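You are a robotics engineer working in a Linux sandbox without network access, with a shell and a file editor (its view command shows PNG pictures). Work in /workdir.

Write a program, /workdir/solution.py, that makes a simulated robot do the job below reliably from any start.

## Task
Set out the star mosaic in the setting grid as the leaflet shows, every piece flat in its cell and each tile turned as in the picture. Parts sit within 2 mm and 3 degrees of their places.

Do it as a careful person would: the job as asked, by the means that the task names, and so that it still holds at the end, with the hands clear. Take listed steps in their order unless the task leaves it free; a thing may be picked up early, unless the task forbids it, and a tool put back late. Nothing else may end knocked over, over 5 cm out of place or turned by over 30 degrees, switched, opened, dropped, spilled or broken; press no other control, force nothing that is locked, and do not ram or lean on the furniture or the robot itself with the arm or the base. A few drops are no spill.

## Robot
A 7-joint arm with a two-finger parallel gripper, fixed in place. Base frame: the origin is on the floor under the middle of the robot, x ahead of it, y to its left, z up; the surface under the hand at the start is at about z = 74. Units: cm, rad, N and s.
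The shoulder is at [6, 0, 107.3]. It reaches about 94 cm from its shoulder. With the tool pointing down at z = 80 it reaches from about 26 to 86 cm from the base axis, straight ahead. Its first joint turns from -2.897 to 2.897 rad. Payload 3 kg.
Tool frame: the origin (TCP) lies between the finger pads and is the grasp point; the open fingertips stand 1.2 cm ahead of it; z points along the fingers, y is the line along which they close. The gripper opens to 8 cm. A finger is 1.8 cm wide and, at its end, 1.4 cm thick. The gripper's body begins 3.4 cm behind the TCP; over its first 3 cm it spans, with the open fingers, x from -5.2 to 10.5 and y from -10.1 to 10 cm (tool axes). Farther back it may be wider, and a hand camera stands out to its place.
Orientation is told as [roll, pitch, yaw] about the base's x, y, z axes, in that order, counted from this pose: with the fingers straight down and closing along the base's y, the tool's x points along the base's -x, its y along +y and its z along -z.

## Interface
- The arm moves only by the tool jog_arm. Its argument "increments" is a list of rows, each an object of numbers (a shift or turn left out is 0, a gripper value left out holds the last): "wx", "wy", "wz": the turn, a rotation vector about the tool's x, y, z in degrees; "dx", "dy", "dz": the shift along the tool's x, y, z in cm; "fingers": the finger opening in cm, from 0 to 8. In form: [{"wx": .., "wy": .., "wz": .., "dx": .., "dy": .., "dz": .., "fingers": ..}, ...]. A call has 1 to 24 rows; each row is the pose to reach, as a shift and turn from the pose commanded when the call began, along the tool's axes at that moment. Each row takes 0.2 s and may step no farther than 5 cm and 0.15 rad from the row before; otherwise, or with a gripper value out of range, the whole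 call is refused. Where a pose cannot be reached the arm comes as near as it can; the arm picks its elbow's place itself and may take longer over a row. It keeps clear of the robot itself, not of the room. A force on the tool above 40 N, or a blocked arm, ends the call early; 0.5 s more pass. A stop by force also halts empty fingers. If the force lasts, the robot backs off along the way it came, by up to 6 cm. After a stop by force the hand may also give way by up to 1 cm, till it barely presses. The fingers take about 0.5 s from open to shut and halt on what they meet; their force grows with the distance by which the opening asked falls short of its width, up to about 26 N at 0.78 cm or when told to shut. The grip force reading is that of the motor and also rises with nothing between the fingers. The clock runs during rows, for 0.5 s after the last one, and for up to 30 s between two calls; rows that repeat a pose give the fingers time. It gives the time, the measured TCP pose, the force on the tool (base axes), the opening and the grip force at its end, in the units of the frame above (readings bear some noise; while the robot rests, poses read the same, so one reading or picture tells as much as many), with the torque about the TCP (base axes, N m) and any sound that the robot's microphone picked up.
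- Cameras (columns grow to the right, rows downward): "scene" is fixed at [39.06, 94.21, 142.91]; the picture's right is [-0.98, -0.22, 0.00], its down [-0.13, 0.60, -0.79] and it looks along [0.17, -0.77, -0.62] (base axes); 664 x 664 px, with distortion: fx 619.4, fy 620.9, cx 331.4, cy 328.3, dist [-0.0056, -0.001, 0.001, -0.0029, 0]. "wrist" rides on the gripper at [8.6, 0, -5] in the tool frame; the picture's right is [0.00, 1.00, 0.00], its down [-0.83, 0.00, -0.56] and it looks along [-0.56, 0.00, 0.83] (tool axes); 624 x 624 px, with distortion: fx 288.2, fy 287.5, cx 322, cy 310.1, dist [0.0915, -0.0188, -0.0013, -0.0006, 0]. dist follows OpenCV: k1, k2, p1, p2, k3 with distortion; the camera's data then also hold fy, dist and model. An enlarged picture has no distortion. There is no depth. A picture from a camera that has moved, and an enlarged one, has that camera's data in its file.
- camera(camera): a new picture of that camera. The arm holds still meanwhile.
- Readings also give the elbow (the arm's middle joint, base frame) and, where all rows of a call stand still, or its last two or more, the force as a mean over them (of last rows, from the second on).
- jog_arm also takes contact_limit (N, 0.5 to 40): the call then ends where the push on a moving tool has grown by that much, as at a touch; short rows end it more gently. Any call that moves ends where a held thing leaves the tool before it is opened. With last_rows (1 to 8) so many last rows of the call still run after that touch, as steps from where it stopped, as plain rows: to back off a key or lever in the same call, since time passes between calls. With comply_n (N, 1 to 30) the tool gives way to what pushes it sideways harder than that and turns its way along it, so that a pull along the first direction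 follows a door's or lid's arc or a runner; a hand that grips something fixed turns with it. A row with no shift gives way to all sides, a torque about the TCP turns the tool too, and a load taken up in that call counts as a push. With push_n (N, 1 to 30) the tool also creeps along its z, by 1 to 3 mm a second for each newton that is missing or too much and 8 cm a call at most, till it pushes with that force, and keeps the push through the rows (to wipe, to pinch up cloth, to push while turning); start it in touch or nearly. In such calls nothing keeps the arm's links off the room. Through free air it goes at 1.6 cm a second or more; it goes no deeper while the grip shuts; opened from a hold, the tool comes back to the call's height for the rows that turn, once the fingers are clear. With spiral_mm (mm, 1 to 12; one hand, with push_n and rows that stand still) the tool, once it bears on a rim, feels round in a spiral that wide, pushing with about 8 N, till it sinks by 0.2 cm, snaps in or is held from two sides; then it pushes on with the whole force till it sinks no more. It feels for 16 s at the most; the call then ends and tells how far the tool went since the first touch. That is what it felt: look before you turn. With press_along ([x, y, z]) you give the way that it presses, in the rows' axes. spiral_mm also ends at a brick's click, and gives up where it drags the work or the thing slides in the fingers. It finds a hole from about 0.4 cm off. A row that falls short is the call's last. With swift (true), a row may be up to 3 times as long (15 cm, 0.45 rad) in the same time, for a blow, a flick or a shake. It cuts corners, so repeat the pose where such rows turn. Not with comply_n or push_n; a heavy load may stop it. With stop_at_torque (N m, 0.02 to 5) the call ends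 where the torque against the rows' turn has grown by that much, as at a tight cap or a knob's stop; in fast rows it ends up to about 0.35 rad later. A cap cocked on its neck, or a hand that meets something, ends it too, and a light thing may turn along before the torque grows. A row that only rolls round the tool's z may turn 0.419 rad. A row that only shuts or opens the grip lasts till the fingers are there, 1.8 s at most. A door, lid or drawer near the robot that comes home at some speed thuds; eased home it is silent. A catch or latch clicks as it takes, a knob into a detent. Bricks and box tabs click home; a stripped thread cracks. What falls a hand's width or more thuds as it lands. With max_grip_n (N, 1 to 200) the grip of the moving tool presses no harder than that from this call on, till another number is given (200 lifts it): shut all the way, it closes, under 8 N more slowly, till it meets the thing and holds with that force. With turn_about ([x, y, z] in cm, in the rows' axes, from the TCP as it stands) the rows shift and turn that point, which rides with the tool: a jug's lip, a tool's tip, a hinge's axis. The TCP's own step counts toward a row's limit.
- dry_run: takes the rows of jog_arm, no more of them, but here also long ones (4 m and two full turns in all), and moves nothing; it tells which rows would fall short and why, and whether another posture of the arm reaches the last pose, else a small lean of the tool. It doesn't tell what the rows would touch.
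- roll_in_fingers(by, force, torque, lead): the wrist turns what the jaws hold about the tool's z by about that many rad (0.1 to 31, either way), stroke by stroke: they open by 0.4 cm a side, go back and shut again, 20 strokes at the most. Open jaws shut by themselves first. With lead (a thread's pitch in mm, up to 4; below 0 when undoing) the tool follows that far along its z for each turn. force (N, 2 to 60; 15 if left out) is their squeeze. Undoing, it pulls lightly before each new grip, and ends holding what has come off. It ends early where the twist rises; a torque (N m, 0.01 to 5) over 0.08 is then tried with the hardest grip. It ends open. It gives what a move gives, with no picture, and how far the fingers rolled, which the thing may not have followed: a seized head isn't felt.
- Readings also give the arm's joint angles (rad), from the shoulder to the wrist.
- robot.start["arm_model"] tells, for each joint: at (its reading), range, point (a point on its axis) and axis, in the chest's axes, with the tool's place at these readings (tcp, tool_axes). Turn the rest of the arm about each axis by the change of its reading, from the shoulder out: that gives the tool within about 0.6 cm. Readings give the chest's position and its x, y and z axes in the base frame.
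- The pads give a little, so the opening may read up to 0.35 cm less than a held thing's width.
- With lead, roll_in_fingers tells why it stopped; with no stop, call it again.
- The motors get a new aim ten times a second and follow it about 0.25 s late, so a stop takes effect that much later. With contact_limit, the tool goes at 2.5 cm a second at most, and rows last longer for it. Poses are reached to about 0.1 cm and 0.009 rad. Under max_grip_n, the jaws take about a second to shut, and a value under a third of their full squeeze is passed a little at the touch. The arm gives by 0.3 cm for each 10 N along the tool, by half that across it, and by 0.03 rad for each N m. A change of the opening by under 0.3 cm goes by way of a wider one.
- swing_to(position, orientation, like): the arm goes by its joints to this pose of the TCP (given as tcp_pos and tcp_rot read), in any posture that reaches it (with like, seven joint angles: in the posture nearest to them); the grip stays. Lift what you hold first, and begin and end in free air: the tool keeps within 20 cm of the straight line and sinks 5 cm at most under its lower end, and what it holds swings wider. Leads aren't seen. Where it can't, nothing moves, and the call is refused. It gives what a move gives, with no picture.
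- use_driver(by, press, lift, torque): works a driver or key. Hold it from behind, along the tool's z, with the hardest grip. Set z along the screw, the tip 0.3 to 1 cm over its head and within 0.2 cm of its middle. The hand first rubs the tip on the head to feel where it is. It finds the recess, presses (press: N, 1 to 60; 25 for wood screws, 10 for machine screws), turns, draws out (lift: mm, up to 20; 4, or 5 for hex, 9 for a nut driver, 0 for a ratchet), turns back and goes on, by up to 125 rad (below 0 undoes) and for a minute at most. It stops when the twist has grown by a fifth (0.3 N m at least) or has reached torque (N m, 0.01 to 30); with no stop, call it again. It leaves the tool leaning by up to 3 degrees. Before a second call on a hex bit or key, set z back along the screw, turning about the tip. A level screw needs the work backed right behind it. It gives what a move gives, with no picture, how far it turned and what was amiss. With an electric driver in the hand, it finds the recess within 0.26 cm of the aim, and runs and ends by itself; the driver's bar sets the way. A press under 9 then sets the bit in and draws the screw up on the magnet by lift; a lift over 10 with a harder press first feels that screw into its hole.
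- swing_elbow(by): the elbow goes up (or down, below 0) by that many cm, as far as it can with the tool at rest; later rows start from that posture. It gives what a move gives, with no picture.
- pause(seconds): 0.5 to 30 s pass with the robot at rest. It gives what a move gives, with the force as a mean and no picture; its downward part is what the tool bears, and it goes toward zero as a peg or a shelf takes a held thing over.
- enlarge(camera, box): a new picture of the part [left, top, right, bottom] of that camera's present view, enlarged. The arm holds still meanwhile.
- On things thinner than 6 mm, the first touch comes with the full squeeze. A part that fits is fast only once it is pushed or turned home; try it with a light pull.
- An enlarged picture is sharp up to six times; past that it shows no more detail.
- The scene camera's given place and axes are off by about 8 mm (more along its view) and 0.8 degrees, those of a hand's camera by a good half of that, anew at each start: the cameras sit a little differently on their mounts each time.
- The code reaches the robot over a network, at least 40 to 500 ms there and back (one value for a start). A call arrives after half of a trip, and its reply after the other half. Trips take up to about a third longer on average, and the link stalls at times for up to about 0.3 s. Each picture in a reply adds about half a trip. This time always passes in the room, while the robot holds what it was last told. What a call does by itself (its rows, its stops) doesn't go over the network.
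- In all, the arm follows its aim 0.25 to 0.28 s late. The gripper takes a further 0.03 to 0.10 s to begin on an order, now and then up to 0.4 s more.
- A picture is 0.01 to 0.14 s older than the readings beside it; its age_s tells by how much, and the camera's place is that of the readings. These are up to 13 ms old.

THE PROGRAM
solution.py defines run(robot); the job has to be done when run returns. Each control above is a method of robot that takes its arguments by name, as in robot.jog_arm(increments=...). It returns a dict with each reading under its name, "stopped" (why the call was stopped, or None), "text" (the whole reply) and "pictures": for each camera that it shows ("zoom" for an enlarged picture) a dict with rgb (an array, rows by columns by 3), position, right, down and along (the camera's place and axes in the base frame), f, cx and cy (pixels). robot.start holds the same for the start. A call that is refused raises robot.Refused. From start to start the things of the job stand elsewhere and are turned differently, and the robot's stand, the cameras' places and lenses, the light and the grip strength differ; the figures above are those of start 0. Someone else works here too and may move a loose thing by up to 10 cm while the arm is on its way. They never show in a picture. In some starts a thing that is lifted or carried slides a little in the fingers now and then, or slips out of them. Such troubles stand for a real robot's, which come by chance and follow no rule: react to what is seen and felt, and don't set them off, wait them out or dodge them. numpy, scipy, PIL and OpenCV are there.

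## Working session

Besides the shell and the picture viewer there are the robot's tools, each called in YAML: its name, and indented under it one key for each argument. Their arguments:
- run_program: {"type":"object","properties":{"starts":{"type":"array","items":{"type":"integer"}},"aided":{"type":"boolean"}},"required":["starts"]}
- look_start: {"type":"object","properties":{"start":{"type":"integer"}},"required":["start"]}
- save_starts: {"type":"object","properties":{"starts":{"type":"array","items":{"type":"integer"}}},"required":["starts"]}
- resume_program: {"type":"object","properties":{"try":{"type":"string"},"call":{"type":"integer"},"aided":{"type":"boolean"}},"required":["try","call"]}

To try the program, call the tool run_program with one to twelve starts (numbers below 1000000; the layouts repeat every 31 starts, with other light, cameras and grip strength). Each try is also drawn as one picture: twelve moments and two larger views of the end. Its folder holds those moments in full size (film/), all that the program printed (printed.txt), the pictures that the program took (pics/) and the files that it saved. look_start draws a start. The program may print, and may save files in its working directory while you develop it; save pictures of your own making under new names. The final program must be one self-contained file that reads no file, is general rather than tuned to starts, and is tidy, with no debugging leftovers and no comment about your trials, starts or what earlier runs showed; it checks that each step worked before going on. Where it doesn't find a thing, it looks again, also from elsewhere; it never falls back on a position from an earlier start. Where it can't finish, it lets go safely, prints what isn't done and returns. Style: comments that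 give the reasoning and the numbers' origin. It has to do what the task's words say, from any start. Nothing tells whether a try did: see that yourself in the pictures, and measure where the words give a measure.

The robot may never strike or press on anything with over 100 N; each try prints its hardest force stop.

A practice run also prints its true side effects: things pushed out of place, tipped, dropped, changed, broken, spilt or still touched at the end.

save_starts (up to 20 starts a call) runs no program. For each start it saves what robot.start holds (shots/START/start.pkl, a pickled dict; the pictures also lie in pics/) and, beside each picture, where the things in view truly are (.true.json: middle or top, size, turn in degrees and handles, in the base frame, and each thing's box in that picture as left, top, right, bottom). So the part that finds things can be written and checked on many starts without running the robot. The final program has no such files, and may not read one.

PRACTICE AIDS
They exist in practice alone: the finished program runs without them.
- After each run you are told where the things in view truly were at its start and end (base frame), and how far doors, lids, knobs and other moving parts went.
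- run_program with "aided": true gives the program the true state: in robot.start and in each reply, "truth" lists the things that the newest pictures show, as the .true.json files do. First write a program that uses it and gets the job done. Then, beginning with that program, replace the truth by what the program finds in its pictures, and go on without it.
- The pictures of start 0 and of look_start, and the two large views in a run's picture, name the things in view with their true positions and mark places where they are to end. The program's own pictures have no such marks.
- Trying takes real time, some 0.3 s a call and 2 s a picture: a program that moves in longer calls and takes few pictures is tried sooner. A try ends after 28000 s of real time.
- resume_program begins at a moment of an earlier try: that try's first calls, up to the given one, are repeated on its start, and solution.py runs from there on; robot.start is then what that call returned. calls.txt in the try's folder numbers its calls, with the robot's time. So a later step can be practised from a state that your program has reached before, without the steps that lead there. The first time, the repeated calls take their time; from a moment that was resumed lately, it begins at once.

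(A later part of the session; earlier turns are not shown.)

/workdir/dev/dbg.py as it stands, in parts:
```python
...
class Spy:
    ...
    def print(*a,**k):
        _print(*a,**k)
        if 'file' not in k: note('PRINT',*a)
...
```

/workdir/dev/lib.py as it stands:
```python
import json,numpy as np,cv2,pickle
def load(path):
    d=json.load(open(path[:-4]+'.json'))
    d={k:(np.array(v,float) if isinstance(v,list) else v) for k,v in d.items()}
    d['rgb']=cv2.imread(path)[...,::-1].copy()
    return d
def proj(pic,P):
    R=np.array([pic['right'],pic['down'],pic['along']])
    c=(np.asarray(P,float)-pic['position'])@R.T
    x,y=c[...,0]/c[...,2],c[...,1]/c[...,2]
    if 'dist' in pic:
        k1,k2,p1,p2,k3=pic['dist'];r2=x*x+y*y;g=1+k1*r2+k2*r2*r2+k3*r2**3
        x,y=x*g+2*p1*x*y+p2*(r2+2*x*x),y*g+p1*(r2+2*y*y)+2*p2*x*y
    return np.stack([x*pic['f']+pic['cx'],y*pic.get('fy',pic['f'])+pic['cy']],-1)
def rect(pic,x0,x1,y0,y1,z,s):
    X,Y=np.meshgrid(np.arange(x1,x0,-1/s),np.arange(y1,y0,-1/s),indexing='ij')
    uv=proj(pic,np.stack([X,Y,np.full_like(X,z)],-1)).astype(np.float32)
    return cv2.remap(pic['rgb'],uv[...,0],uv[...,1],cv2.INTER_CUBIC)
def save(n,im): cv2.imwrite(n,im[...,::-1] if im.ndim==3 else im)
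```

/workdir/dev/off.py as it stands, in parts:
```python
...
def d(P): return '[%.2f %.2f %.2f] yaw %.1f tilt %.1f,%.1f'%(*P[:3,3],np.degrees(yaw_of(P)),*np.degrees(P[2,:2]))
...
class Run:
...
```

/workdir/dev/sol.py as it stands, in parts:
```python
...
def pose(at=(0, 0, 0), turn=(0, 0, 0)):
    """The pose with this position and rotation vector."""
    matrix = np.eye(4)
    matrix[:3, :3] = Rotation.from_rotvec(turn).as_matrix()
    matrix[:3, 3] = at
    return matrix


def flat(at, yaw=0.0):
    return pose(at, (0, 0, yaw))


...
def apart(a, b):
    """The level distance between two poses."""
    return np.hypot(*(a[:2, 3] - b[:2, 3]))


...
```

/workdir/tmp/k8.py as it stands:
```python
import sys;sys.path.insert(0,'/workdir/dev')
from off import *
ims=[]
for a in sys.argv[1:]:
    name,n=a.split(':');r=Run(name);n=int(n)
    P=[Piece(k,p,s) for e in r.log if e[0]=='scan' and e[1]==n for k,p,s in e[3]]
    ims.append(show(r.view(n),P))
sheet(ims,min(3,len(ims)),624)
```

run_program:
  starts: [72,74,70,78,81,93,94,95]
  aided: true

```text
start 72: the program ran to its end; ended at 1163 s after 528 calls; force stops 0; side effects: none; picture: runs/021_start72/film.png
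truly, at the start (base frame, cm): sun mosaic tile middle [45.3, 30.4, 74.5], turned -2.0 degrees; point mosaic tile middle [49.8, -19.2, 74.5], turned 62.0 degrees; point mosaic tile middle [64.1, 29.2, 74.5], turned 99.0 degrees; diamond mosaic tile middle [79.7, 38.8, 74.5], turned -92.0 degrees; border strip middle [69.5, 55.3, 74.5], turned 14.0 degrees; sun mosaic tile middle [64.1, -8.6, 74.5], turned -24.0 degrees; point mosaic tile middle [57.5, 37.8, 74.5], turned 70.0 degrees; point mosaic tile middle [46.1, 0.8, 74.5], turned -164.0 degrees; diamond mosaic tile middle [45.7, 21.0, 74.5], turned 22.0 degrees; border strip middle [57.5, 46.5, 74.5], turned 5.0 degrees; sun mosaic tile middle [81.9, 30.8, 74.5], turned 88.0 degrees; point mosaic tile middle [81.5, -10.5, 74.5], turned -161.0 degrees; point mosaic tile middle [58.1, -19.9, 74.5], turned 81.0 degrees; diamond mosaic tile middle [72.0, -11.5, 74.5], turned -85.0 degrees; border strip middle [61.1, -27.5, 74.5], turned 2.0 degrees; sun mosaic tile middle [83.3, -19.9, 74.5], turned 62.0 degrees
truly, at the end (base frame, cm): sun mosaic tile middle [70.8, 12.6, 75.3], turned 0.0 degrees; point mosaic tile middle [70.8, 17.8, 75.3], turned 90.0 degrees; point mosaic tile middle [65.6, 17.8, 75.3], turned 0.0 degrees; diamond mosaic tile middle [76.0, 2.2, 75.3], turned -90.0 degrees; border strip middle [68.2, -1.5, 75.3], turned 0.0 degrees; sun mosaic tile middle [65.6, 12.6, 75.3], turned 90.0 degrees; point mosaic tile middle [60.4, 7.4, 75.3], turned 90.0 degrees; point mosaic tile middle [70.8, 2.2, 75.3], turned -180.0 degrees; diamond mosaic tile middle [60.4, 17.8, 75.3], turned 0.0 degrees; border strip middle [68.2, 21.5, 75.3], turned 0.0 degrees; sun mosaic tile middle [70.8, 7.4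, 75.3], turned -90.0 degrees; point mosaic tile middle [65.6, 2.2, 75.3], turned -90.0 degrees; point mosaic tile middle [76.0, 7.4, 75.3], turned 0.0 degrees; diamond mosaic tile middle [76.0, 17.8, 75.3], turned -90.0 degrees; border strip middle [56.7, 10.0, 75.3], turned 90.0 degrees; sun mosaic tile middle [65.6, 7.4, 75.3], turned 180.0 degrees
step 4, point 2: the fingers did not close on the piece's width
step 6, strip 1: injected slip
The mosaic is set out.
robot time 1162.8 cpu 125 pics 85

start 74: the program ran to its end; ended at 1235 s after 555 calls; force stops 0; side effects: none; picture: runs/021_start74/film.png
truly, at the start (base frame, cm): sun mosaic tile middle [46.9, 28.6, 74.5], turned 3.0 degrees; point mosaic tile middle [47.3, -18.8, 74.5], turned 95.0 degrees; point mosaic tile middle [65.7, 30.8, 74.5], turned 89.0 degrees; diamond mosaic tile middle [82.9, 39.1, 74.5], turned -83.0 degrees; border strip middle [60.4, 52.4, 74.5], turned 6.0 degrees; sun mosaic tile middle [65.7, -7.9, 74.5], turned 7.0 degrees; point mosaic tile middle [57.1, 41.6, 74.5], turned 103.0 degrees; point mosaic tile middle [56.6, -9.1, 74.5], turned 157.0 degrees; diamond mosaic tile middle [46.6, 19.3, 74.5], turned 29.0 degrees; border strip middle [75.1, 46.5, 74.5], turned 1.0 degrees; sun mosaic tile middle [79.8, 32.0, 74.5], turned 93.0 degrees; point mosaic tile middle [80.8, -8.3, 74.5], turned -149.0 degrees; point mosaic tile middle [57.1, -19.4, 74.5], turned 104.0 degrees; diamond mosaic tile middle [73.1, -10.4, 74.5], turned -87.0 degrees; border strip middle [66.2, -26.7, 74.5], turned -7.0 degrees; sun mosaic tile middle [83.2, -20.7, 74.5], turned 104.0 degrees
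truly, at the end (base frame, cm): sun mosaic tile middle [70.8, 12.7, 75.3], turned 0.0 degrees; point mosaic tile middle [60.4, 12.6, 75.3], turned -180.0 degrees; point mosaic tile middle [65.6, 17.8, 75.3], turned 0.0 degrees; diamond mosaic tile middle [76.0, 2.2, 75.3], turned -90.0 degrees; border strip middle [79.7, 10.1, 75.3], turned -90.0 degrees; sun mosaic tile middle [65.6, 12.6, 75.3], turned 90.0 degrees; point mosaic tile middle [70.7, 17.8, 75.3], turned 90.0 degrees; point mosaic tile middle [60.4, 7.4, 75.3], turned 90.0 degrees; diamond mosaic tile middle [60.4, 17.8, 75.3], turned 0.0 degrees; border strip middle [68.2, 21.6, 75.3], turned 0.0 degrees; sun mosaic tile middle [70.8, 7.4, 75.3], turned -91.0 degrees; point mosaic tile middle [65.6, 2.3, 75.3], turned -90.0 degrees; point mosaic tile middle [70.8, 2.2, 75.3], turned 180.0 degrees; diamond mosaic tile middle [60.4, 2.2, 75.3], turned -90.0 degrees; border strip middle [68.2, -1.5, 75.3], turned 0.0 degrees; sun mosaic tile middle [65.6, 7.5, 75.3], turned 180.0 degrees
step 2, sun 3: stopped in row 10: the held thing left the tool; the commanded pose is now the measured one
step 6, strip 1: stopped in row 1: the held thing left the tool; the commanded pose is now the measured one
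The mosaic is set out.
robot time 1234.7 cpu 151 pics 102

start 70: the program ran to its end; ended at 1117 s after 565 calls; force stops 0; side effects: none; picture: runs/021_start70/film.png
truly, at the start (base frame, cm): sun mosaic tile middle [49.4, 29.4, 74.5], turned 6.0 degrees; point mosaic tile middle [53.6, -17.7, 74.5], turned 76.0 degrees; point mosaic tile middle [66.0, 29.7, 74.5], turned 90.0 degrees; diamond mosaic tile middle [83.8, 39.9, 74.5], turned -103.0 degrees; border strip middle [75.3, 53.3, 74.5], turned 6.0 degrees; sun mosaic tile middle [65.1, -10.8, 74.5], turned 37.0 degrees; point mosaic tile middle [66.0, 37.9, 74.5], turned 109.0 degrees; point mosaic tile middle [55.0, -8.8, 74.5], turned 180.0 degrees; diamond mosaic tile middle [46.6, 19.9, 74.5], turned 14.0 degrees; border strip middle [71.4, 47.7, 74.5], turned 5.0 degrees; sun mosaic tile middle [81.6, 28.7, 74.5], turned 85.0 degrees; point mosaic tile middle [80.5, -11.8, 74.5], turned -177.0 degrees; point mosaic tile middle [61.6, -21.3, 74.5], turned 94.0 degrees; diamond mosaic tile middle [73.3, -8.2, 74.5], turned -86.0 degrees; border strip middle [76.4, -26.0, 74.5], turned -9.0 degrees; sun mosaic tile middle [91.9, -14.9, 74.5], turned 127.0 degrees
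truly, at the end (base frame, cm): sun mosaic tile middle [70.8, 12.6, 75.3], turned 0.0 degrees; point mosaic tile middle [70.8, 2.3, 75.3], turned -180.0 degrees; point mosaic tile middle [60.4, 7.4, 75.3], turned 90.0 degrees; diamond mosaic tile middle [83.8, 39.9, 74.5], turned -103.0 degrees; border strip middle [75.3, 53.3, 74.5], turned 6.0 degrees; sun mosaic tile middle [65.6, 12.6, 75.3], turned 90.0 degrees; point mosaic tile middle [70.9, 21.2, 75.8], turned -80.0 degrees; point mosaic tile middle [76.0, 12.6, 75.3], turned -90.0 degrees; diamond mosaic tile middle [46.6, 19.9, 74.5], turned 14.0 degrees; border strip middle [71.4, 47.7, 74.5], turned 5.0 degrees; sun mosaic tile middle [70.8, 7.4, 75.3], turned -90.0 degrees; point mosaic tile middle [80.5, -11.8, 74.5], turned -177.0 degrees; point mosaic tile middle [67.7, 27.6, 74.5], turned 91.0 degrees; diamond mosaic tile middle [73.3, -8.2, 74.5], turned -86.0 degrees; border strip middle [76.4, -26.0, 74.5], turned -9.0 degrees; sun mosaic tile middle [65.5, 7.4, 75.3], turned -180.0 degrees
step 4, point 2: the piece is not in the fingers as expected
step 4, point 2: the piece is not seen at its cell
step 4, point 2: the piece does not go down into its cell
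step 4, point 2: the piece is not seen at its cell
step 4, point 2: the piece does not go down into its cell
step 4, point 2: the piece is not seen at its cell
step 4, point 2: the piece does not go down into its cell
step 4, point 2: the piece is not seen at its cell
step 4, point 2: the piece does not go down into its cell
step 4, point 2: the piece is not seen at its cell
step 4, point 2: the piece does not go down into its cell
step 4, point 2: the piece is not seen at its cell
step 4, point 2: the piece does not go down into its cell
step 4, point 2: the piece is not seen at its cell
step 4, point 2: the piece does not go down into its cell
step 4, point 2: stopped in row 8: the held thing left the tool; the commanded pose is now the measured one
Not done (Trouble('step 4, point 2 did not succeed')): step 4, point 2; step 4, point 3; step 4, point 4; step 5, diamond 1; step 5, diamond 2; step 5, diamond 3; step 5, diamond 4; step 6, strip 1; step 6, strip 2; step 6, strip 3; step 6, strip 4
robot time 1117.0 cpu 132 pics 104

start 78: the program ran to its end; ended at 1386 s after 581 calls; force stops 1, the hardest at 40 N; side effects: none; picture: runs/021_start78/film.png
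truly, at the start (base frame, cm): sun mosaic tile middle [48.8, 34.9, 74.5], turned 32.0 degrees; point mosaic tile middle [48.1, -5.4, 74.5], turned 86.0 degrees; point mosaic tile middle [65.2, 31.5, 74.5], turned 81.0 degrees; diamond mosaic tile middle [82.0, 37.6, 74.5], turned -80.0 degrees; border strip middle [66.4, 51.3, 74.5], turned -10.0 degrees; sun mosaic tile middle [64.0, -8.9, 74.5], turned -7.0 degrees; point mosaic tile middle [65.6, 39.1, 74.5], turned 96.0 degrees; point mosaic tile middle [55.4, -8.5, 74.5], turned 178.0 degrees; diamond mosaic tile middle [46.8, 25.6, 74.5], turned -10.0 degrees; border strip middle [68.2, 45.2, 74.5], turned 0.0 degrees; sun mosaic tile middle [83.1, 28.6, 74.5], turned 84.0 degrees; point mosaic tile middle [83.5, -11.8, 74.5], turned 179.0 degrees; point mosaic tile middle [62.8, -18.6, 74.5], turned 103.0 degrees; diamond mosaic tile middle [76.1, -9.1, 74.5], turned -99.0 degrees; border strip middle [65.3, -25.2, 74.5], turned -7.0 degrees; sun mosaic tile middle [91.1, -17.7, 74.5], turned 113.0 degrees
truly, at the end (base frame, cm): sun mosaic tile middle [70.8, 12.7, 75.3], turned 0.0 degrees; point mosaic tile middle [65.6, 2.3, 75.3], turned -90.0 degrees; point mosaic tile middle [65.6, 17.8, 75.3], turned 0.0 degrees; diamond mosaic tile middle [75.9, 2.2, 75.3], turned -90.0 degrees; border strip middle [56.7, 10.0, 75.3], turned -90.0 degrees; sun mosaic tile middle [65.6, 12.6, 75.3], turned 90.0 degrees; point mosaic tile middle [70.8, 17.8, 75.3], turned 90.0 degrees; point mosaic tile middle [76.0, 12.6, 75.3], turned -89.0 degrees; diamond mosaic tile middle [60.4, 17.8, 75.3], turned 0.0 degrees; border strip middle [68.2, 21.5, 75.3], turned 0.0 degrees; sun mosaic tile middle [70.8,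 7.4, 75.3], turned -90.0 degrees; point mosaic tile middle [75.9, 7.5, 75.3], turned 0.0 degrees; point mosaic tile middle [60.4, 7.4, 75.3], turned 90.0 degrees; diamond mosaic tile middle [76.0, 17.8, 75.3], turned -89.0 degrees; border strip middle [79.7, 10.1, 75.3], turned 90.0 degrees; sun mosaic tile middle [65.6, 7.4, 75.3], turned 180.0 degrees
step 2, sun 4: stopped in row 24: the held thing left the tool; the commanded pose is now the measured one
step 2, sun 4: the piece is not seen at its cell
step 3, point 3: stopped in row 15: the force on the tool passed its limit at 40 N (the readings are from after the stop); the commanded pose is now the measured one
step 6, strip 1: injected slip
step 6, strip 3: injected slip
step 6, strip 3: stopped in row 8: the held thing left the tool; the commanded pose is now the measured one
The mosaic is set out.
robot time 1385.4 cpu 117 pics 95

start 81: the program ran to its end; ended at 1249 s after 574 calls; force stops 1, the hardest at 40 N; side effects: none; picture: runs/021_start81/film.png
truly, at the start (base frame, cm): sun mosaic tile middle [54.3, 37.7, 74.5], turned 18.0 degrees; point mosaic tile middle [55.1, -17.6, 74.5], turned 66.0 degrees; point mosaic tile middle [64.7, 30.1, 74.5], turned 48.0 degrees; diamond mosaic tile middle [83.9, 38.8, 74.5], turned -107.0 degrees; border strip middle [69.7, 54.5, 74.5], turned 6.0 degrees; sun mosaic tile middle [63.6, -10.8, 74.5], turned -3.0 degrees; point mosaic tile middle [62.8, 41.2, 74.5], turned 74.0 degrees; point mosaic tile middle [44.9, 0.6, 74.5], turned 161.0 degrees; diamond mosaic tile middle [54.9, 27.9, 74.5], turned 6.0 degrees; border strip middle [62.0, 48.3, 74.5], turned 2.0 degrees; sun mosaic tile middle [80.5, 28.5, 74.5],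 turned 84.0 degrees; point mosaic tile middle [81.6, -10.8, 74.5], turned 168.0 degrees; point mosaic tile middle [65.1, -19.0, 74.5], turned 86.0 degrees; diamond mosaic tile middle [71.6, -10.1, 74.5], turned -71.0 degrees; border strip middle [62.2, -26.4, 74.5], turned -5.0 degrees; sun mosaic tile middle [84.7, -20.3, 74.5], turned 101.0 degrees
truly, at the end (base frame, cm): sun mosaic tile middle [65.6, 12.6, 75.3], turned 90.0 degrees; point mosaic tile middle [60.4, 7.4, 75.3], turned 90.0 degrees; point mosaic tile middle [76.0, 12.6, 75.3], turned -90.0 degrees; diamond mosaic tile middle [76.0, 2.2, 75.3], turned -90.0 degrees; border strip middle [56.7, 10.0, 75.3], turned -90.0 degrees; sun mosaic tile middle [70.8, 12.6, 75.3], turned 0.0 degrees; point mosaic tile middle [65.6, 17.8, 75.3], turned 0.0 degrees; point mosaic tile middle [76.0, 7.4, 75.3], turned 0.0 degrees; diamond mosaic tile middle [60.4, 17.8, 75.3], turned 0.0 degrees; border strip middle [68.2, -1.5, 75.3], turned 0.0 degrees; sun mosaic tile middle [65.6, 7.4, 75.3], turned 180.0 degrees; point mosaic tile middle [60.4, 12.6, 75.3], turned -180.0 degrees; point mosaic tile middle [70.8, 2.2, 75.3], turned 180.0 degrees; diamond mosaic tile middle [76.0, 17.8, 75.3], turned -90.0 degrees; border strip middle [79.7, 10.0, 75.3], turned 90.0 degrees; sun mosaic tile middle [70.8, 7.4, 75.3], turned -90.0 degrees
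step 3, point 2: the fingers did not close on the piece's width
step 6, strip 1: injected slip
step 6, strip 2: stopped in row 1: the force on the tool passed its limit at 40 N (the readings are from after the stop); the commanded pose is now the measured one
step 6, strip 3: injected slip
step 6, strip 3: stopped in row 5: the held thing left the tool; the commanded pose is now the measured one
The mosaic is set out.
robot time 1248.5 cpu 162 pics 90

start 93: the program ran to its end; ended at 1189 s after 529 calls; force stops 1, the hardest at 40 N; side effects: none; picture: runs/021_start93/film.png
truly, at the start (base frame, cm): sun mosaic tile middle [55.5, 39.5, 74.5], turned -4.0 degrees; point mosaic tile middle [48.1, -5.6, 74.5], turned 64.0 degrees; point mosaic tile middle [62.8, 30.3, 74.5], turned 89.0 degrees; diamond mosaic tile middle [81.4, 38.0, 74.5], turned -97.0 degrees; border strip middle [73.4, 53.8, 74.5], turned 3.0 degrees; sun mosaic tile middle [64.3, -8.8, 74.5], turned 15.0 degrees; point mosaic tile middle [64.7, 37.8, 74.5], turned 92.0 degrees; point mosaic tile middle [56.4, -7.9, 74.5], turned -175.0 degrees; diamond mosaic tile middle [45.8, 20.0, 74.5], turned 25.0 degrees; border strip middle [71.5, 44.1, 74.5], turned 5.0 degrees; sun mosaic tile middle [80.0, 28.6, 74.5], turned 96.0 degrees; point mosaic tile middle [82.6, -11.1, 74.5], turned 162.0 degrees; point mosaic tile middle [60.9, -17.1, 74.5], turned 73.0 degrees; diamond mosaic tile middle [74.8, -11.2, 74.5], turned -93.0 degrees; border strip middle [67.4, -25.1, 74.5], turned 0.0 degrees; sun mosaic tile middle [85.0, -19.2, 74.5], turned 90.0 degrees
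truly, at the end (base frame, cm): sun mosaic tile middle [70.8, 7.4, 75.3], turned -90.0 degrees; point mosaic tile middle [70.8, 2.2, 75.3], turned -180.0 degrees; point mosaic tile middle [65.6, 2.2, 75.3], turned -90.0 degrees; diamond mosaic tile middle [76.0, 2.2, 75.3], turned -90.0 degrees; border strip middle [68.2, -1.5, 75.3], turned 0.0 degrees; sun mosaic tile middle [70.8, 12.6, 75.3], turned 0.0 degrees; point mosaic tile middle [60.4, 12.6, 75.3], turned 180.0 degrees; point mosaic tile middle [60.4, 7.4, 75.3], turned 90.0 degrees; diamond mosaic tile middle [60.4, 17.8, 75.3], turned 0.0 degrees; border strip middle [56.7, 10.0, 75.3], turned -90.0 degrees; sun mosaic tile middle [65.6, 12.6, 75.3], turned 90.0 degrees; point mosaic tile middle [76.0, 12.6, 75.3], turned -90.0 degrees; point mosaic tile middle [70.8, 17.8, 75.3], turned 90.0 degrees; diamond mosaic tile middle [60.4, 2.2, 75.3], turned -90.0 degrees; border strip middle [79.7, 10.0, 75.3], turned 90.0 degrees; sun mosaic tile middle [65.6, 7.4, 75.3], turned -180.0 degrees
step 3, point 2: stopped in row 16: the force on the tool passed its limit at 40 N (the readings are from after the stop); the commanded pose is now the measured one
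step 6, strip 1: injected slip
The mosaic is set out.
robot time 1188.8 cpu 154 pics 90

start 94: the program ran to its end; ended at 1003 s after 508 calls; force stops 0; side effects: none; picture: runs/021_start94/film.png
truly, at the start (base frame, cm): sun mosaic tile middle [48.9, 39.6, 74.5], turned 16.0 degrees; point mosaic tile middle [50.5, -18.0, 74.5], turned 105.0 degrees; point mosaic tile middle [63.2, 31.4, 74.5], turned 99.0 degrees; diamond mosaic tile middle [84.7, 38.4, 74.5], turned -103.0 degrees; border strip middle [64.6, 52.1, 74.5], turned -11.0 degrees; sun mosaic tile middle [65.7, -8.6, 74.5], turned 14.0 degrees; point mosaic tile middle [62.2, 39.1, 74.5], turned 105.0 degrees; point mosaic tile middle [44.8, -0.2, 74.5], turned -179.0 degrees; diamond mosaic tile middle [55.7, 28.5, 74.5], turned 5.0 degrees; border strip middle [75.4, 45.4, 74.5], turned 4.0 degrees; sun mosaic tile middle [79.9, 28.3, 74.5], turned 86.0 degrees; point mosaic tile middle [82.5, -10.7, 74.5], turned 177.0 degrees; point mosaic tile middle [66.3, -18.6, 74.5], turned 83.0 degrees; diamond mosaic tile middle [73.1, -7.6, 74.5], turned -94.0 degrees; border strip middle [71.7, -24.5, 74.5], turned 2.0 degrees; sun mosaic tile middle [90.4, -16.6, 74.5], turned 68.0 degrees
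truly, at the end (base frame, cm): sun mosaic tile middle [65.6, 12.6, 75.3], turned 90.0 degrees; point mosaic tile middle [70.8, 17.8, 75.3], turned 90.0 degrees; point mosaic tile middle [65.6, 17.8, 75.3], turned 0.0 degrees; diamond mosaic tile middle [76.0, 2.2, 75.3], turned -90.0 degrees; border strip middle [68.2, 21.5, 75.3], turned 0.0 degrees; sun mosaic tile middle [70.8, 12.7, 75.3], turned 0.0 degrees; point mosaic tile middle [60.4, 7.5, 75.3], turned 90.0 degrees; point mosaic tile middle [76.0, 12.6, 75.3], turned -90.0 degrees; diamond mosaic tile middle [60.4, 17.8, 75.3], turned 0.0 degrees; border strip middle [56.7, 10.0, 75.3], turned -90.0 degrees; sun mosaic tile middle [65.6, 7.4, 75.3], turned -180.0 degrees; point mosaic tile middle [65.6, 2.3, 75.3], turned -90.0 degrees; point mosaic tile middle [70.8, 2.3, 75.3], turned 180.0 degrees; diamond mosaic tile middle [60.4, 2.2, 75.3], turned -90.0 degrees; border strip middle [79.7, 10.1, 75.3], turned 90.0 degrees; sun mosaic tile middle [70.8, 7.5, 75.3], turned -90.0 degrees
The mosaic is set out.
robot time 1002.5 cpu 145 pics 81

start 95: the program ran to its end; ended at 1138 s after 549 calls; force stops 0; side effects: none; picture: runs/021_start95/film.png
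truly, at the start (base frame, cm): sun mosaic tile middle [48.5, 30.6, 74.5], turned -6.0 degrees; point mosaic tile middle [46.9, -11.7, 74.5], turned 82.0 degrees; point mosaic tile middle [64.7, 30.3, 74.5], turned 94.0 degrees; diamond mosaic tile middle [81.9, 37.8, 74.5], turned -89.0 degrees; border strip middle [66.0, 51.8, 74.5], turned -3.0 degrees; sun mosaic tile middle [62.7, -8.1, 74.5], turned 1.0 degrees; point mosaic tile middle [57.0, 41.2, 74.5], turned 101.0 degrees; point mosaic tile middle [55.0, -8.6, 74.5], turned 171.0 degrees; diamond mosaic tile middle [46.3, 18.3, 74.5], turned 32.0 degrees; border strip middle [72.8, 45.6, 74.5], turned 6.0 degrees; sun mosaic tile middle [80.9, 28.9, 74.5], turned 90.0 degrees; point mosaic tile middle [85.2, -7.7, 74.5], turned -177.0 degrees; point mosaic tile middle [54.8, -20.1, 74.5], turned 88.0 degrees; diamond mosaic tile middle [74.8, -9.4, 74.5], turned -103.0 degrees; border strip middle [57.0, -26.4, 74.5], turned -7.0 degrees; sun mosaic tile middle [81.8, -18.7, 74.5], turned 122.0 degrees
truly, at the end (base frame, cm): sun mosaic tile middle [70.8, 12.7, 75.3], turned 0.0 degrees; point mosaic tile middle [70.8, 2.2, 75.3], turned -180.0 degrees; point mosaic tile middle [65.6, 17.8, 75.3], turned 0.0 degrees; diamond mosaic tile middle [76.0, 2.2, 75.3], turned -90.0 degrees; border strip middle [56.7, 10.0, 75.3], turned -90.0 degrees; sun mosaic tile middle [65.6, 12.6, 75.3], turned 90.0 degrees; point mosaic tile middle [70.8, 17.9, 75.3], turned 90.0 degrees; point mosaic tile middle [60.4, 7.4, 75.3], turned 90.0 degrees; diamond mosaic tile middle [60.4, 2.2, 75.3], turned 0.0 degrees; border strip middle [68.2, -1.5, 75.3], turned 0.0 degrees; sun mosaic tile middle [70.7, 7.5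, 75.3], turned -90.0 degrees; point mosaic tile middle [65.6, 2.2, 75.3], turned -90.0 degrees; point mosaic tile middle [76.0, 7.4, 75.3], turned 0.0 degrees; diamond mosaic tile middle [76.0, 17.8, 75.3], turned -90.0 degrees; border strip middle [68.1, 21.5, 75.3], turned 0.0 degrees; sun mosaic tile middle [65.6, 7.4, 75.3], turned -180.0 degrees
step 2, sun 1: stopped in row 7: the held thing left the tool; the commanded pose is now the measured one
step 4, point 2: stopped in row 16: the held thing left the tool; the commanded pose is now the measured one
step 6, strip 1: injected slip
The mosaic is set out.
robot time 1137.5 cpu 113 pics 91
```

```bash
cd /workdir; sed -n '/step 4, point 2/,$p' runs/021_start70/trace.txt | cut -c1-200 | head -90
```

```text
 585.0 p045 ===== step 4, point 2
 588.7 p046 scan 11 st1.00@72,48,75.0 po0.99@66,38,75.0
 588.7 p046 plan set point 0.99 [66.08 37.87 75.02] yaw -70.6 tilt -0.0,0.0 | grasp [66.08 37.87 75.62] yaw 19.4 tilt 0.0,0.0 gap 6.0 
 588.7 p046        TRUE err [ 0.08 -0.03  0.02] yaw 109.0 tilt 0
 600.0 p046 picked gap 4.69 held [-0.03 -0.00 -0.58] yaw -90.0 tilt 0.0,0.0
 603.9 p047 held [-0.08 -0.03 -0.58] yaw -90.0 tilt -0.0,-0.0 fits 0.93 0.93 1
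 608.4 p047   down True [0.72 0.13 1.55] yaw -0.2 tilt -0.7,0.3 lag [ 0.13 -0.72  0.  ]
 609.5 p048 PRINT step 4, point 2: the piece is not in the fingers as expected
 609.5 p048 RECOVER
 615.8 p049 scan 11 
 623.6 p050 PRINT step 4, point 2: the piece is not seen at its cell
 623.6 p050 RECOVER
 630.5 p051 scan 10 
 636.5 p052 scan 10 po1.00@62,-21,75.0
 636.5 p052 plan set point 1.00 [61.68 -21.37 75.02] yaw -86.0 tilt -0.0,0.0 | grasp [61.68 -21.37 75.62] yaw 4.0 tilt 0.0,0.0 gap 6.0 
 636.5 p052        TRUE err [ 0.08 -0.07  0.02] yaw 94.0 tilt 0
 649.8 p052 picked gap 4.72 held [-0.03 0.00 -0.51] yaw -90.0 tilt -0.0,-0.0
 656.9 p053 held [-0.07 -0.02 -0.51] yaw -90.1 tilt 0.0,0.0 fits 0.99 0.99 1
 660.0 p053   down True [-0.02 -0.01 1.47] yaw 0.1 tilt -0.2,-0.1 lag [-0.01  0.02  0.  ]
 661.0 p054 held [-0.08 -0.04 -0.51] yaw -90.2 tilt 0.0,0.0 fits 0.98 0.98 1
 664.1 p054   down True [-0.06 0.07 1.49] yaw 0.0 tilt -0.2,-0.1 lag [0.06 0.07 0.  ]
 665.1 p055 held [-0.09 -0.04 -0.51] yaw -90.2 tilt 0.0,0.0 fits 0.98 0.98 1
 668.0 p055   down True [0.03 0.02 1.47] yaw 0.0 tilt -0.2,-0.1 lag [0.07 0.02 0.  ]
 669.1 p056 held [-0.10 -0.05 -0.51] yaw -90.2 tilt 0.0,0.0 fits 0.98 0.98 1
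 672.0 p056   down True [-0.02 -0.11 1.48] yaw 0.0 tilt -0.2,-0.1 lag [-0.06  0.03  0.  ]
 673.0 p056 PRINT step 4, point 2: the piece does not go down into its cell
 673.0 p056 RECOVER
 685.6 p056   down True [-11.74 -3.68 -0.81] yaw -0.0 tilt -0.0,0.2 lag [ 0.05 -0.   -0.  ]
 693.5 p057 scan 11 po1.00@67,29,75.0
 700.6 p058 PRINT step 4, point 2: the piece is not seen at its cell
 700.6 p058 RECOVER
 707.4 p059 scan 10 po1.00@67,29,75.0
 711.8 p060 scan 10 po1.00@67,30,75.0
 711.8 p060 plan set point 1.00 [67.20 29.51 75.02] yaw -90.0 tilt 0.0,0.0 | grasp [67.20 29.51 75.62] yaw -0.0 tilt 0.0,-0.0 gap 6.0 
 711.8 p060        TRUE err [-0.   -0.09  0.02] yaw 90.0 tilt 0
 721.4 p060 picked gap 4.68 held [0.05 0.00 -0.60] yaw -90.0 tilt 0.0,0.0
 724.2 p061 held [0.01 -0.02 -0.60] yaw -89.8 tilt 0.0,0.0 fits 0.87 0.87 1
 727.4 p061   down True [0.02 -0.13 1.50] yaw -0.0 tilt -0.2,0.0 lag [-0.13 -0.02  0.  ]
 728.4 p062 held [-0.02 -0.04 -0.60] yaw -89.7 tilt 0.0,-0.0 fits 0.88 0.88 1
 731.3 p062   down True [0.10 0.10 1.49] yaw 0.1 tilt -0.2,0.0 lag [ 0.01 -0.12  0.  ]
 732.4 p063 held [-0.03 -0.05 -0.60] yaw -89.6 tilt 0.0,-0.0 fits 0.88 0.88 1
 735.5 p063   down True [-0.03 -0.00 1.50] yaw 0.2 tilt -0.2,0.0 lag [ 0.01 -0.05  0.  ]
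 736.5 p064 held [-0.03 -0.05 -0.60] yaw -89.6 tilt 0.0,-0.0 fits 0.88 0.88 1
 739.6 p064   down True [-0.02 0.00 1.50] yaw 0.1 tilt -0.2,0.0 lag [ 0.   -0.02  0.  ]
 740.7 p064 PRINT step 4, point 2: the piece does not go down into its cell
 740.7 p064 RECOVER
 753.2 p064   down True [-11.74 -3.73 -0.81] yaw 0.1 tilt -0.2,0.0 lag [ 0.01  0.   -0.  ]
 761.0 p065 scan 11 po1.00@67,29,75.0
 768.3 p066 PRINT step 4, point 2: the piece is not seen at its cell
 768.3 p066 RECOVER
 775.2 p067 scan 10 po1.00@67,29,75.0
 781.7 p068 scan 10 di1.00@58,29,75.0 po0.96@67,29,75.0
 781.7 p068 plan set point 0.96 [67.21 29.47 75.02] yaw -90.1 tilt 0.0,-0.0 | grasp [67.21 29.47 75.62] yaw 89.9 tilt -0.0,0.0 gap 6.0 
 781.7 p068        TRUE err [ 0.11 -0.03  0.02] yaw 90.0 tilt 0
 791.7 p068 picked gap 4.71 held [0.07 0.00 -0.62] yaw -180.0 tilt -0.0,0.0
 794.5 p069 held [0.09 -0.01 -0.62] yaw -180.0 tilt -0.0,-0.0 fits 0.99 0.99 1
 797.7 p069   down True [-0.03 -0.06 1.50] yaw 0.3 tilt 0.1,-0.0 lag [-0.06  0.03  0.  ]
 798.7 p070 held [0.10 -0.01 -0.62] yaw -180.0 tilt -0.0,-0.0 fits 0.98 0.98 1
 802.0 p070   down True [-0.00 0.03 1.49] yaw 0.3 tilt 0.1,-0.0 lag [-0.01  0.02  0.  ]
 803.0 p071 held [0.11 -0.01 -0.62] yaw -180.0 tilt -0.0,-0.0 fits 0.99 0.99 1
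 806.0 p071   down True [-0.08 -0.04 1.48] yaw 0.3 tilt -0.2,0.1 lag [-0.05  0.09  0.  ]
 807.1 p072 held [0.11 -0.01 -0.62] yaw -179.9 tilt -0.0,-0.0 fits 0.98 0.98 1
 810.5 p072   down True [0.08 0.01 1.49] yaw 0.3 tilt -0.2,0.1 lag [-0.03 -0.02  0.  ]
 811.5 p072 PRINT step 4, point 2: the piece does not go down into its cell
 811.5 p072 RECOVER
 823.9 p072   down True [-11.70 -3.77 -0.81] yaw 0.3 tilt -0.1,0.1 lag [-0.03 -0.04 -0.  ]
 833.5 p073 scan 11 po1.00@67,29,75.0
 841.0 p074 PRINT step 4, point 2: the piece is not seen at its cell
 841.0 p074 RECOVER
 847.8 p075 scan 10 po1.00@67,29,75.0
 852.4 p076 scan 10 po1.00@67,30,75.0
 852.4 p076 plan set point 1.00 [67.18 29.51 75.02] yaw -89.6 tilt 0.0,0.0 | grasp [67.18 29.51 75.62] yaw 0.4 tilt 0.0,-0.0 gap 6.0 
 852.4 p076        TRUE err [ 0.08 -0.09  0.02] yaw 90.0 tilt 0
 861.9 p076 picked gap 4.67 held [-0.03 0.00 -0.64] yaw -90.0 tilt -0.0,-0.0
 864.8 p077 held [-0.06 -0.03 -0.64] yaw -90.0 tilt 0.0,0.0 fits 0.87 0.87 1
 868.0 p077   down True [-0.00 0.01 1.49] yaw -0.0 tilt -0.1,-0.1 lag [0.01 0.   0.  ]
 869.0 p078 held [-0.08 -0.04 -0.64] yaw -90.0 tilt 0.0,0.0 fits 0.95 0.95 1
 872.1 p078   down True [-0.03 0.07 1.49] yaw -0.0 tilt -0.1,-0.1 lag [0.07 0.03 0.  ]
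 873.1 p079 held [-0.08 -0.05 -0.64] yaw -90.0 tilt 0.0,0.0 fits 0.92 0.92 1
 876.1 p079   down True [-0.05 -0.03 1.51] yaw 0.0 tilt -0.3,-0.1 lag [0.03 0.07 0.  ]
 877.1 p080 held [-0.09 -0.05 -0.64] yaw -90.0 tilt 0.0,0.0 fits 0.94 0.94 1
 880.3 p080   down True [-0.04 -0.03 1.51] yaw 0.0 tilt -0.4,-0.1 lag [-0.01  0.08  0.  ]
 881.5 p080 PRINT step 4, point 2: the piece does not go down into its cell
 881.5 p080 RECOVER
 894.0 p080   down True [-11.76 -3.69 -0.79] yaw 0.0 tilt 0.2,0.1 lag [ 0.05  0.02 -0.  ]
 901.7 p081 scan 11 po1.00@67,30,75.0
 908.8 p082 PRINT step 4, point 2: the piece is not seen at its cell
 908.8 p082 RECOVER
 915.7 p083 scan 10 po1.00@67,29,75.0
 921.9 p084 scan 10 di1.00@58,29,75.0 po0.97@67,30,75.0
```

```bash
cd /workdir; python tmp/k8.py 021_start70:47 021_start70:48 021_start70:49 021_start70:50 021_start70:51 021_start70:57; python - <<'E'
import sys;sys.path.insert(0,'/workdir/dev')
from off import *
r=Run('021_start70')
for n in (47,48,49,50,51,57):
    print(n,[(p.kind,d(p.pose),p.tilt) for p in r.truth[n] if apart(p.pose,flat((70,20,0)))<6 and p.pose[2,3]>75.9])
k=0
for e in r.log:
    if e[0]=='call':
        if e[1]=='camera':k+=1
        if 46<=k<=48 and e[1]=='jog_arm': print(k,e[3]['time'],len(e[2]['increments']),e[3]['tcp_pos'],e[3]['finger_gap'],e[3]['wrist_force'],e[3]['stopped'] and e[3]['stopped'][:80], e[3]['text'][-100:] if 'sound' in e[3]['text'] else '')
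E
```

```text
47 [('point', '[70.90 17.80 78.00] yaw -90.0 tilt 0.0,0.0', 0)]
48 [('point', '[70.90 18.20 76.80] yaw -90.0 tilt 0.0,0.0', 26)]
49 [('point', '[70.90 18.00 77.90] yaw -179.0 tilt 0.0,0.0', 90)]
50 [('point', '[70.90 18.00 77.90] yaw -179.0 tilt 0.0,0.0', 90)]
51 [('point', '[70.90 18.00 77.90] yaw -179.0 tilt 0.0,0.0', 90)]
57 [('point', '[70.80 21.10 76.30] yaw 100.0 tilt 0.0,0.0', 180)]
46 591.5 4 [66.06, 37.83, 76.97] 6.0 [0.2, -0.5, 0.1] None 
46 595.0 13 [66.09, 37.86, 75.74] 6.0 [-0.5, 0.2, 0.1] None 
46 596.2 2 [66.11, 37.92, 75.59] 6.0 [-0.7, 0.1, 0.6] None 
46 598.2 2 [66.1, 37.93, 75.6] 4.69 [0.3, 0.4, 0.2] None 
46 600.0 5 [66.09, 37.86, 78.74] 4.69 [0.5, 0.9, 0.1] None 
46 603.9 15 [70.97, 17.79, 78.6] 4.72 [-0.1, 0.1, -1.3] None 
47 605.6 2 [70.99, 17.88, 77.8] 4.72 [0.1, -0.5, -1.0] None 
47 608.4 16 [71.08, 17.1, 77.95] 2.28 [-7.4, -15.6, 18.0] stopped in row 10: the force on the tool changed by as much as was asked; the co 
47 609.5 1 [71.08, 17.1, 77.94] 2.3 [-6.6, -15.8, 19.7] None 
48 611.9 1 [71.08, 17.1, 77.94] 2.3 [-7.5, -16.1, 21.5] None 
48 613.9 6 [70.93, 17.88, 82.22] 0.9 [0.3, 0.3, -0.5] None 
48 615.8 5 [68.02, 16.97, 83.18] 8.0 [1.1, 0.0, -0.3] None 
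```

View /workdir/tmp/a.png

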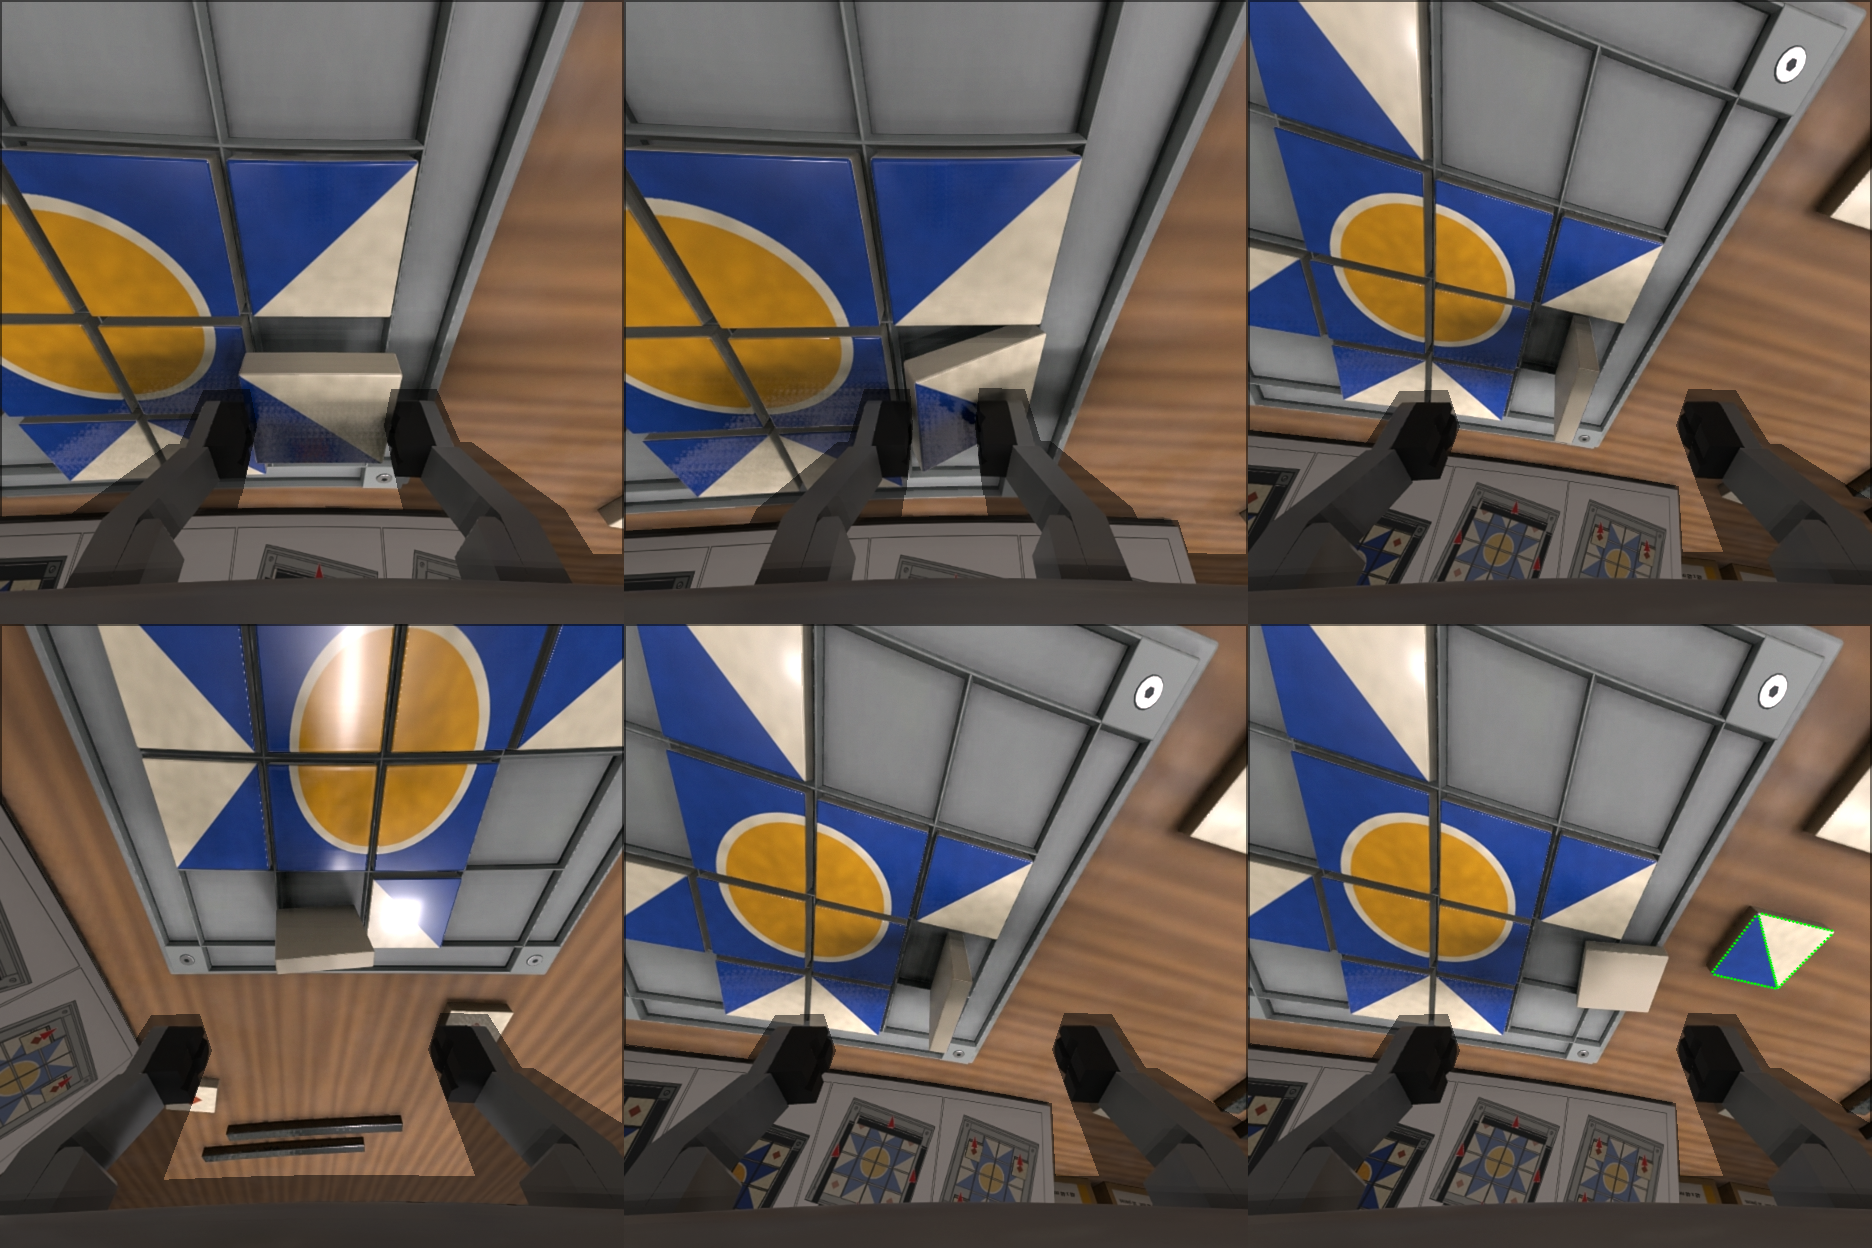

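```bash
cd /workdir; python - <<'E'
import glob,pickle,re,collections
import sys;sys.path.insert(0,'/workdir/dev')
n=0;c=collections.Counter()
for d in sorted(glob.glob('runs/0*')):
    try: log=pickle.load(open(d+'/log.pkl','rb'))
    except Exception as e: continue
    n+=1;shut=False;pg=None;flag=False
    calls=[e for e in log if e[0]=='call' and isinstance(e[3],dict)]
    for e in calls:
        r=e[3]
        if e[1]=='jog_arm':
            f=e[2]['increments'][0].get('fingers')
            if f is not None: shut=f==0;pg=r['finger_gap'] if shut else None;flag=False;continue
            if shut and not flag and pg>1.4 and r['finger_gap']<pg-0.3:
                flag=True
                kind='half' if r['finger_gap']>0.5 else 'out'
                c[kind,pg>3]+=1
                if kind=='half': print(d,r['time'],pg,r['finger_gap'],r['tcp_pos'],(r['stopped'] or '')[:70])
        tr=r.get('truth')
    tilts=set()
    for e in calls:
        tr=e[3].get('truth')
        if tr and e[1]=='camera':
            th=tr['things'] if isinstance(tr,dict) else tr
            tilts|={(t['name'][:7],t.get('tilt',0)) for t in th if t.get('tilt',0)>60 and ('tile' in t['name'] or 'strip' in t['name'])}
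    if tilts: print('   TILT',d,tilts)
print(n,c)
E
```

```text
   TILT runs/014_start40 {('border ', 90)}
runs/021_start70 608.4 4.69 2.28 [71.08, 17.1, 77.95] stopped in row 10: the force on the tool changed by as much as was ask
   TILT runs/021_start70 {('point m', 180), ('point m', 90)}
68 Counter({('out', True): 28, ('out', False): 5, ('half', True): 1})
```

```bash
cd /workdir; for s in 78 93 81; do echo == $s; grep -B7 -A6 "passed its limit" runs/021_start$s/trace.txt | cut -c1-190; done; for s in 72 74 78 81 93 94 95; do echo == $s; grep -h "FAULT\|no fault\|LIFT\|covered\|PRINT step 6" runs/021_start$s/trace.txt | cut -c1-150; done
```

```text
== 78
 534.1 p040 proud -0.005
 536.1 p040 ===== step 3, point 3
 541.6 p041 scan 14 po1.00@48,-5,75.0
 541.6 p041 plan set point 1.00 [48.13 -5.49 75.02] yaw -93.9 tilt -0.0,0.0 | grasp [48.13 -5.49 75.62] yaw -3.9 tilt 0.0,0.0 gap 6.0 
 541.6 p041        TRUE err [ 0.03 -0.09  0.02] yaw 86.0 tilt 0
 552.9 p041 picked gap 4.69 held [0.01 0.00 -0.62] yaw -90.0 tilt 0.0,-0.0
 556.6 p042 held [-0.04 -0.03 -0.62] yaw -89.8 tilt -0.0,-0.0 fits 0.95 0.95 1
 562.7 p042 PRINT step 3, point 3: stopped in row 15: the force on the tool passed its limit at 40 N (the readings are from after the stop); the commanded pose is now the measured one
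 562.7 p042 RECOVER
 576.0 p042   down True [1.91 -10.63 -0.81] yaw -0.1 tilt -0.2,-0.1 lag [ 0.01 -0.   -0.  ]
 584.2 p043 scan 14 po0.99@50,5,75.0
 590.1 p044 scan 14 po1.00@63,-19,75.0 po0.96@71,-17,75.0
 590.1 p044 plan set point 1.00 [62.74 -18.71 75.02] yaw -76.6 tilt -0.0,0.0 | grasp [62.74 -18.71 75.62] yaw 13.4 tilt 0.0,0.0 gap 6.0 
 590.1 p044        TRUE err [-0.06 -0.11  0.02] yaw 103.0 tilt 0
== 93
 409.2 p033 proud 0.000
 411.1 p033 ===== step 3, point 2
 414.3 p034 scan 15 po0.98@63,30,75.0 po0.95@62,39,75.0 di0.91@71,29,75.0
 414.3 p034 plan set point 0.98 [62.76 30.33 75.03] yaw -91.1 tilt -0.0,-0.0 | grasp [62.76 30.33 75.63] yaw 178.9 tilt 0.0,-0.0 gap 6.0 
 414.3 p034        TRUE err [-0.04  0.03  0.03] yaw 89.0 tilt 0
 424.3 p034 picked gap 4.68 held [0.00 0.00 -0.63] yaw 90.0 tilt -0.0,-0.0
 429.0 p035 held [0.01 0.00 -0.63] yaw 90.1 tilt -0.0,-0.0 fits 0.96 0.96 1
 434.7 p035 PRINT step 3, point 2: stopped in row 16: the force on the tool passed its limit at 40 N (the readings are from after the stop); the commanded pose is now the measured one
 434.7 p035 RECOVER
 446.3 p035   down True [2.33 -10.86 -0.80] yaw -0.2 tilt 0.2,-0.1 lag [ 0.02  0.01 -0.  ]
 456.1 p036 scan 15 po0.99@63,29,75.0 st0.67@62,10,75.8
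 463.1 p037 scan 15 po1.00@75,36,75.0 di1.00@81,38,75.0 di1.00@71,29,75.0
 463.1 p037 plan set point 1.00 [74.69 36.23 75.03] yaw 90.1 tilt -0.0,0.0 | grasp [74.69 36.23 75.63] yaw 0.1 tilt -0.0,-0.0 gap 6.0 
 463.1 p037        TRUE err [12.79 -2.67  0.03] yaw 92.0 tilt 0
== 81
 969.8 p073 scan 3 st0.99@70,55,75.0
 980.4 p074 scan 3 st0.92@65,-31,75.0
 985.8 p074 plan set strip 0.92 [65.37 -31.31 75.02] yaw -5.0 tilt 0.0,0.0 | grasp [64.23 -31.21 75.62] yaw -5.0 tilt 0.0,0.0 gap 3.0 
 985.8 p074        TRUE err [-14.33 -41.31  -0.78] yaw 90.0 tilt 0
 993.7 p074 picked gap 1.74 held [1.20 0.00 -0.59] yaw 0.0 tilt -0.0,-0.0
1002.1 p075 held [1.25 0.01 -0.59] yaw -0.0 tilt -0.0,-0.0 fits 1.00 1.00 1
1006.5 p075   down True [0.05 -0.02 0.60] yaw -0.3 tilt -0.3,-0.0 lag [ 0.06 -0.02 -0.  ]
1008.8 p075 PRINT step 6, strip 2: stopped in row 1: the force on the tool passed its limit at 40 N (the readings are from after the stop); the commanded pose is now the measured one
1008.8 p075 RECOVER
1014.2 p076 scan 3 st0.96@68,22,75.9
1021.5 p077 inspect 0.96 [-0.00 -0.03 0.15] yaw -0.1 tilt 0.2,0.0
1021.5 p077        TRUE err [-11.58  11.52   0.17] yaw 90.0 tilt 0
1028.4 p077 proud -0.000
1030.2 p077 ===== step 6, strip 3
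== 72
 861.6 p067 FAULT [-0.4 -0.1  0. ] 5 [False]
 885.1 p067 PRINT step 6, strip 1: injected slip
1010.3 p075 no fault
1027.9 p076 covered? False
== 74
 857.6 p071 FAULT [-1.6  0.1  0. ] 0 [False]
 879.7 p071 PRINT step 6, strip 1: stopped in row 1: the held thing left the tool; the commanded pose is now the measured one
== 78
1044.6 p076 FAULT [0.6 0.3 0. ] 3 [False]
1068.9 p076 PRINT step 6, strip 1: injected slip
1204.9 p085 FAULT [-1.3 -0.   0. ] -3 [True]
1244.2 p085 PRINT step 6, strip 3: injected slip
1254.5 p085 PRINT step 6, strip 3: stopped in row 8: the held thing left the tool; the commanded pose is now the measured one
== 81
 870.2 p068 FAULT [-3.1  0.2  0. ] 0 [False]
 901.1 p068 PRINT step 6, strip 1: injected slip
1008.8 p075 PRINT step 6, strip 2: stopped in row 1: the force on the tool passed its limit at 40 N (the readings are from after the stop); the comman
1039.6 p079 FAULT [ 0.9 -0.2  0. ] 5 [True]
1063.7 p079 PRINT step 6, strip 3: injected slip
1069.0 p079 PRINT step 6, strip 3: stopped in row 5: the held thing left the tool; the commanded pose is now the measured one
== 93
 900.2 p072 FAULT [ 1.7 -0.   0. ] -5 [False]
 923.8 p072 PRINT step 6, strip 1: injected slip
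1043.6 p080 no fault
== 94
 739.5 p064 no fault
 807.7 p068 covered? False
 842.7 p071 no fault
 894.4 p073 covered? False
== 95
 852.7 p073 FAULT [2.3 0.1 0. ] 0 [False]
 877.1 p073 PRINT step 6, strip 1: injected slip
 995.3 p081 no fault
```

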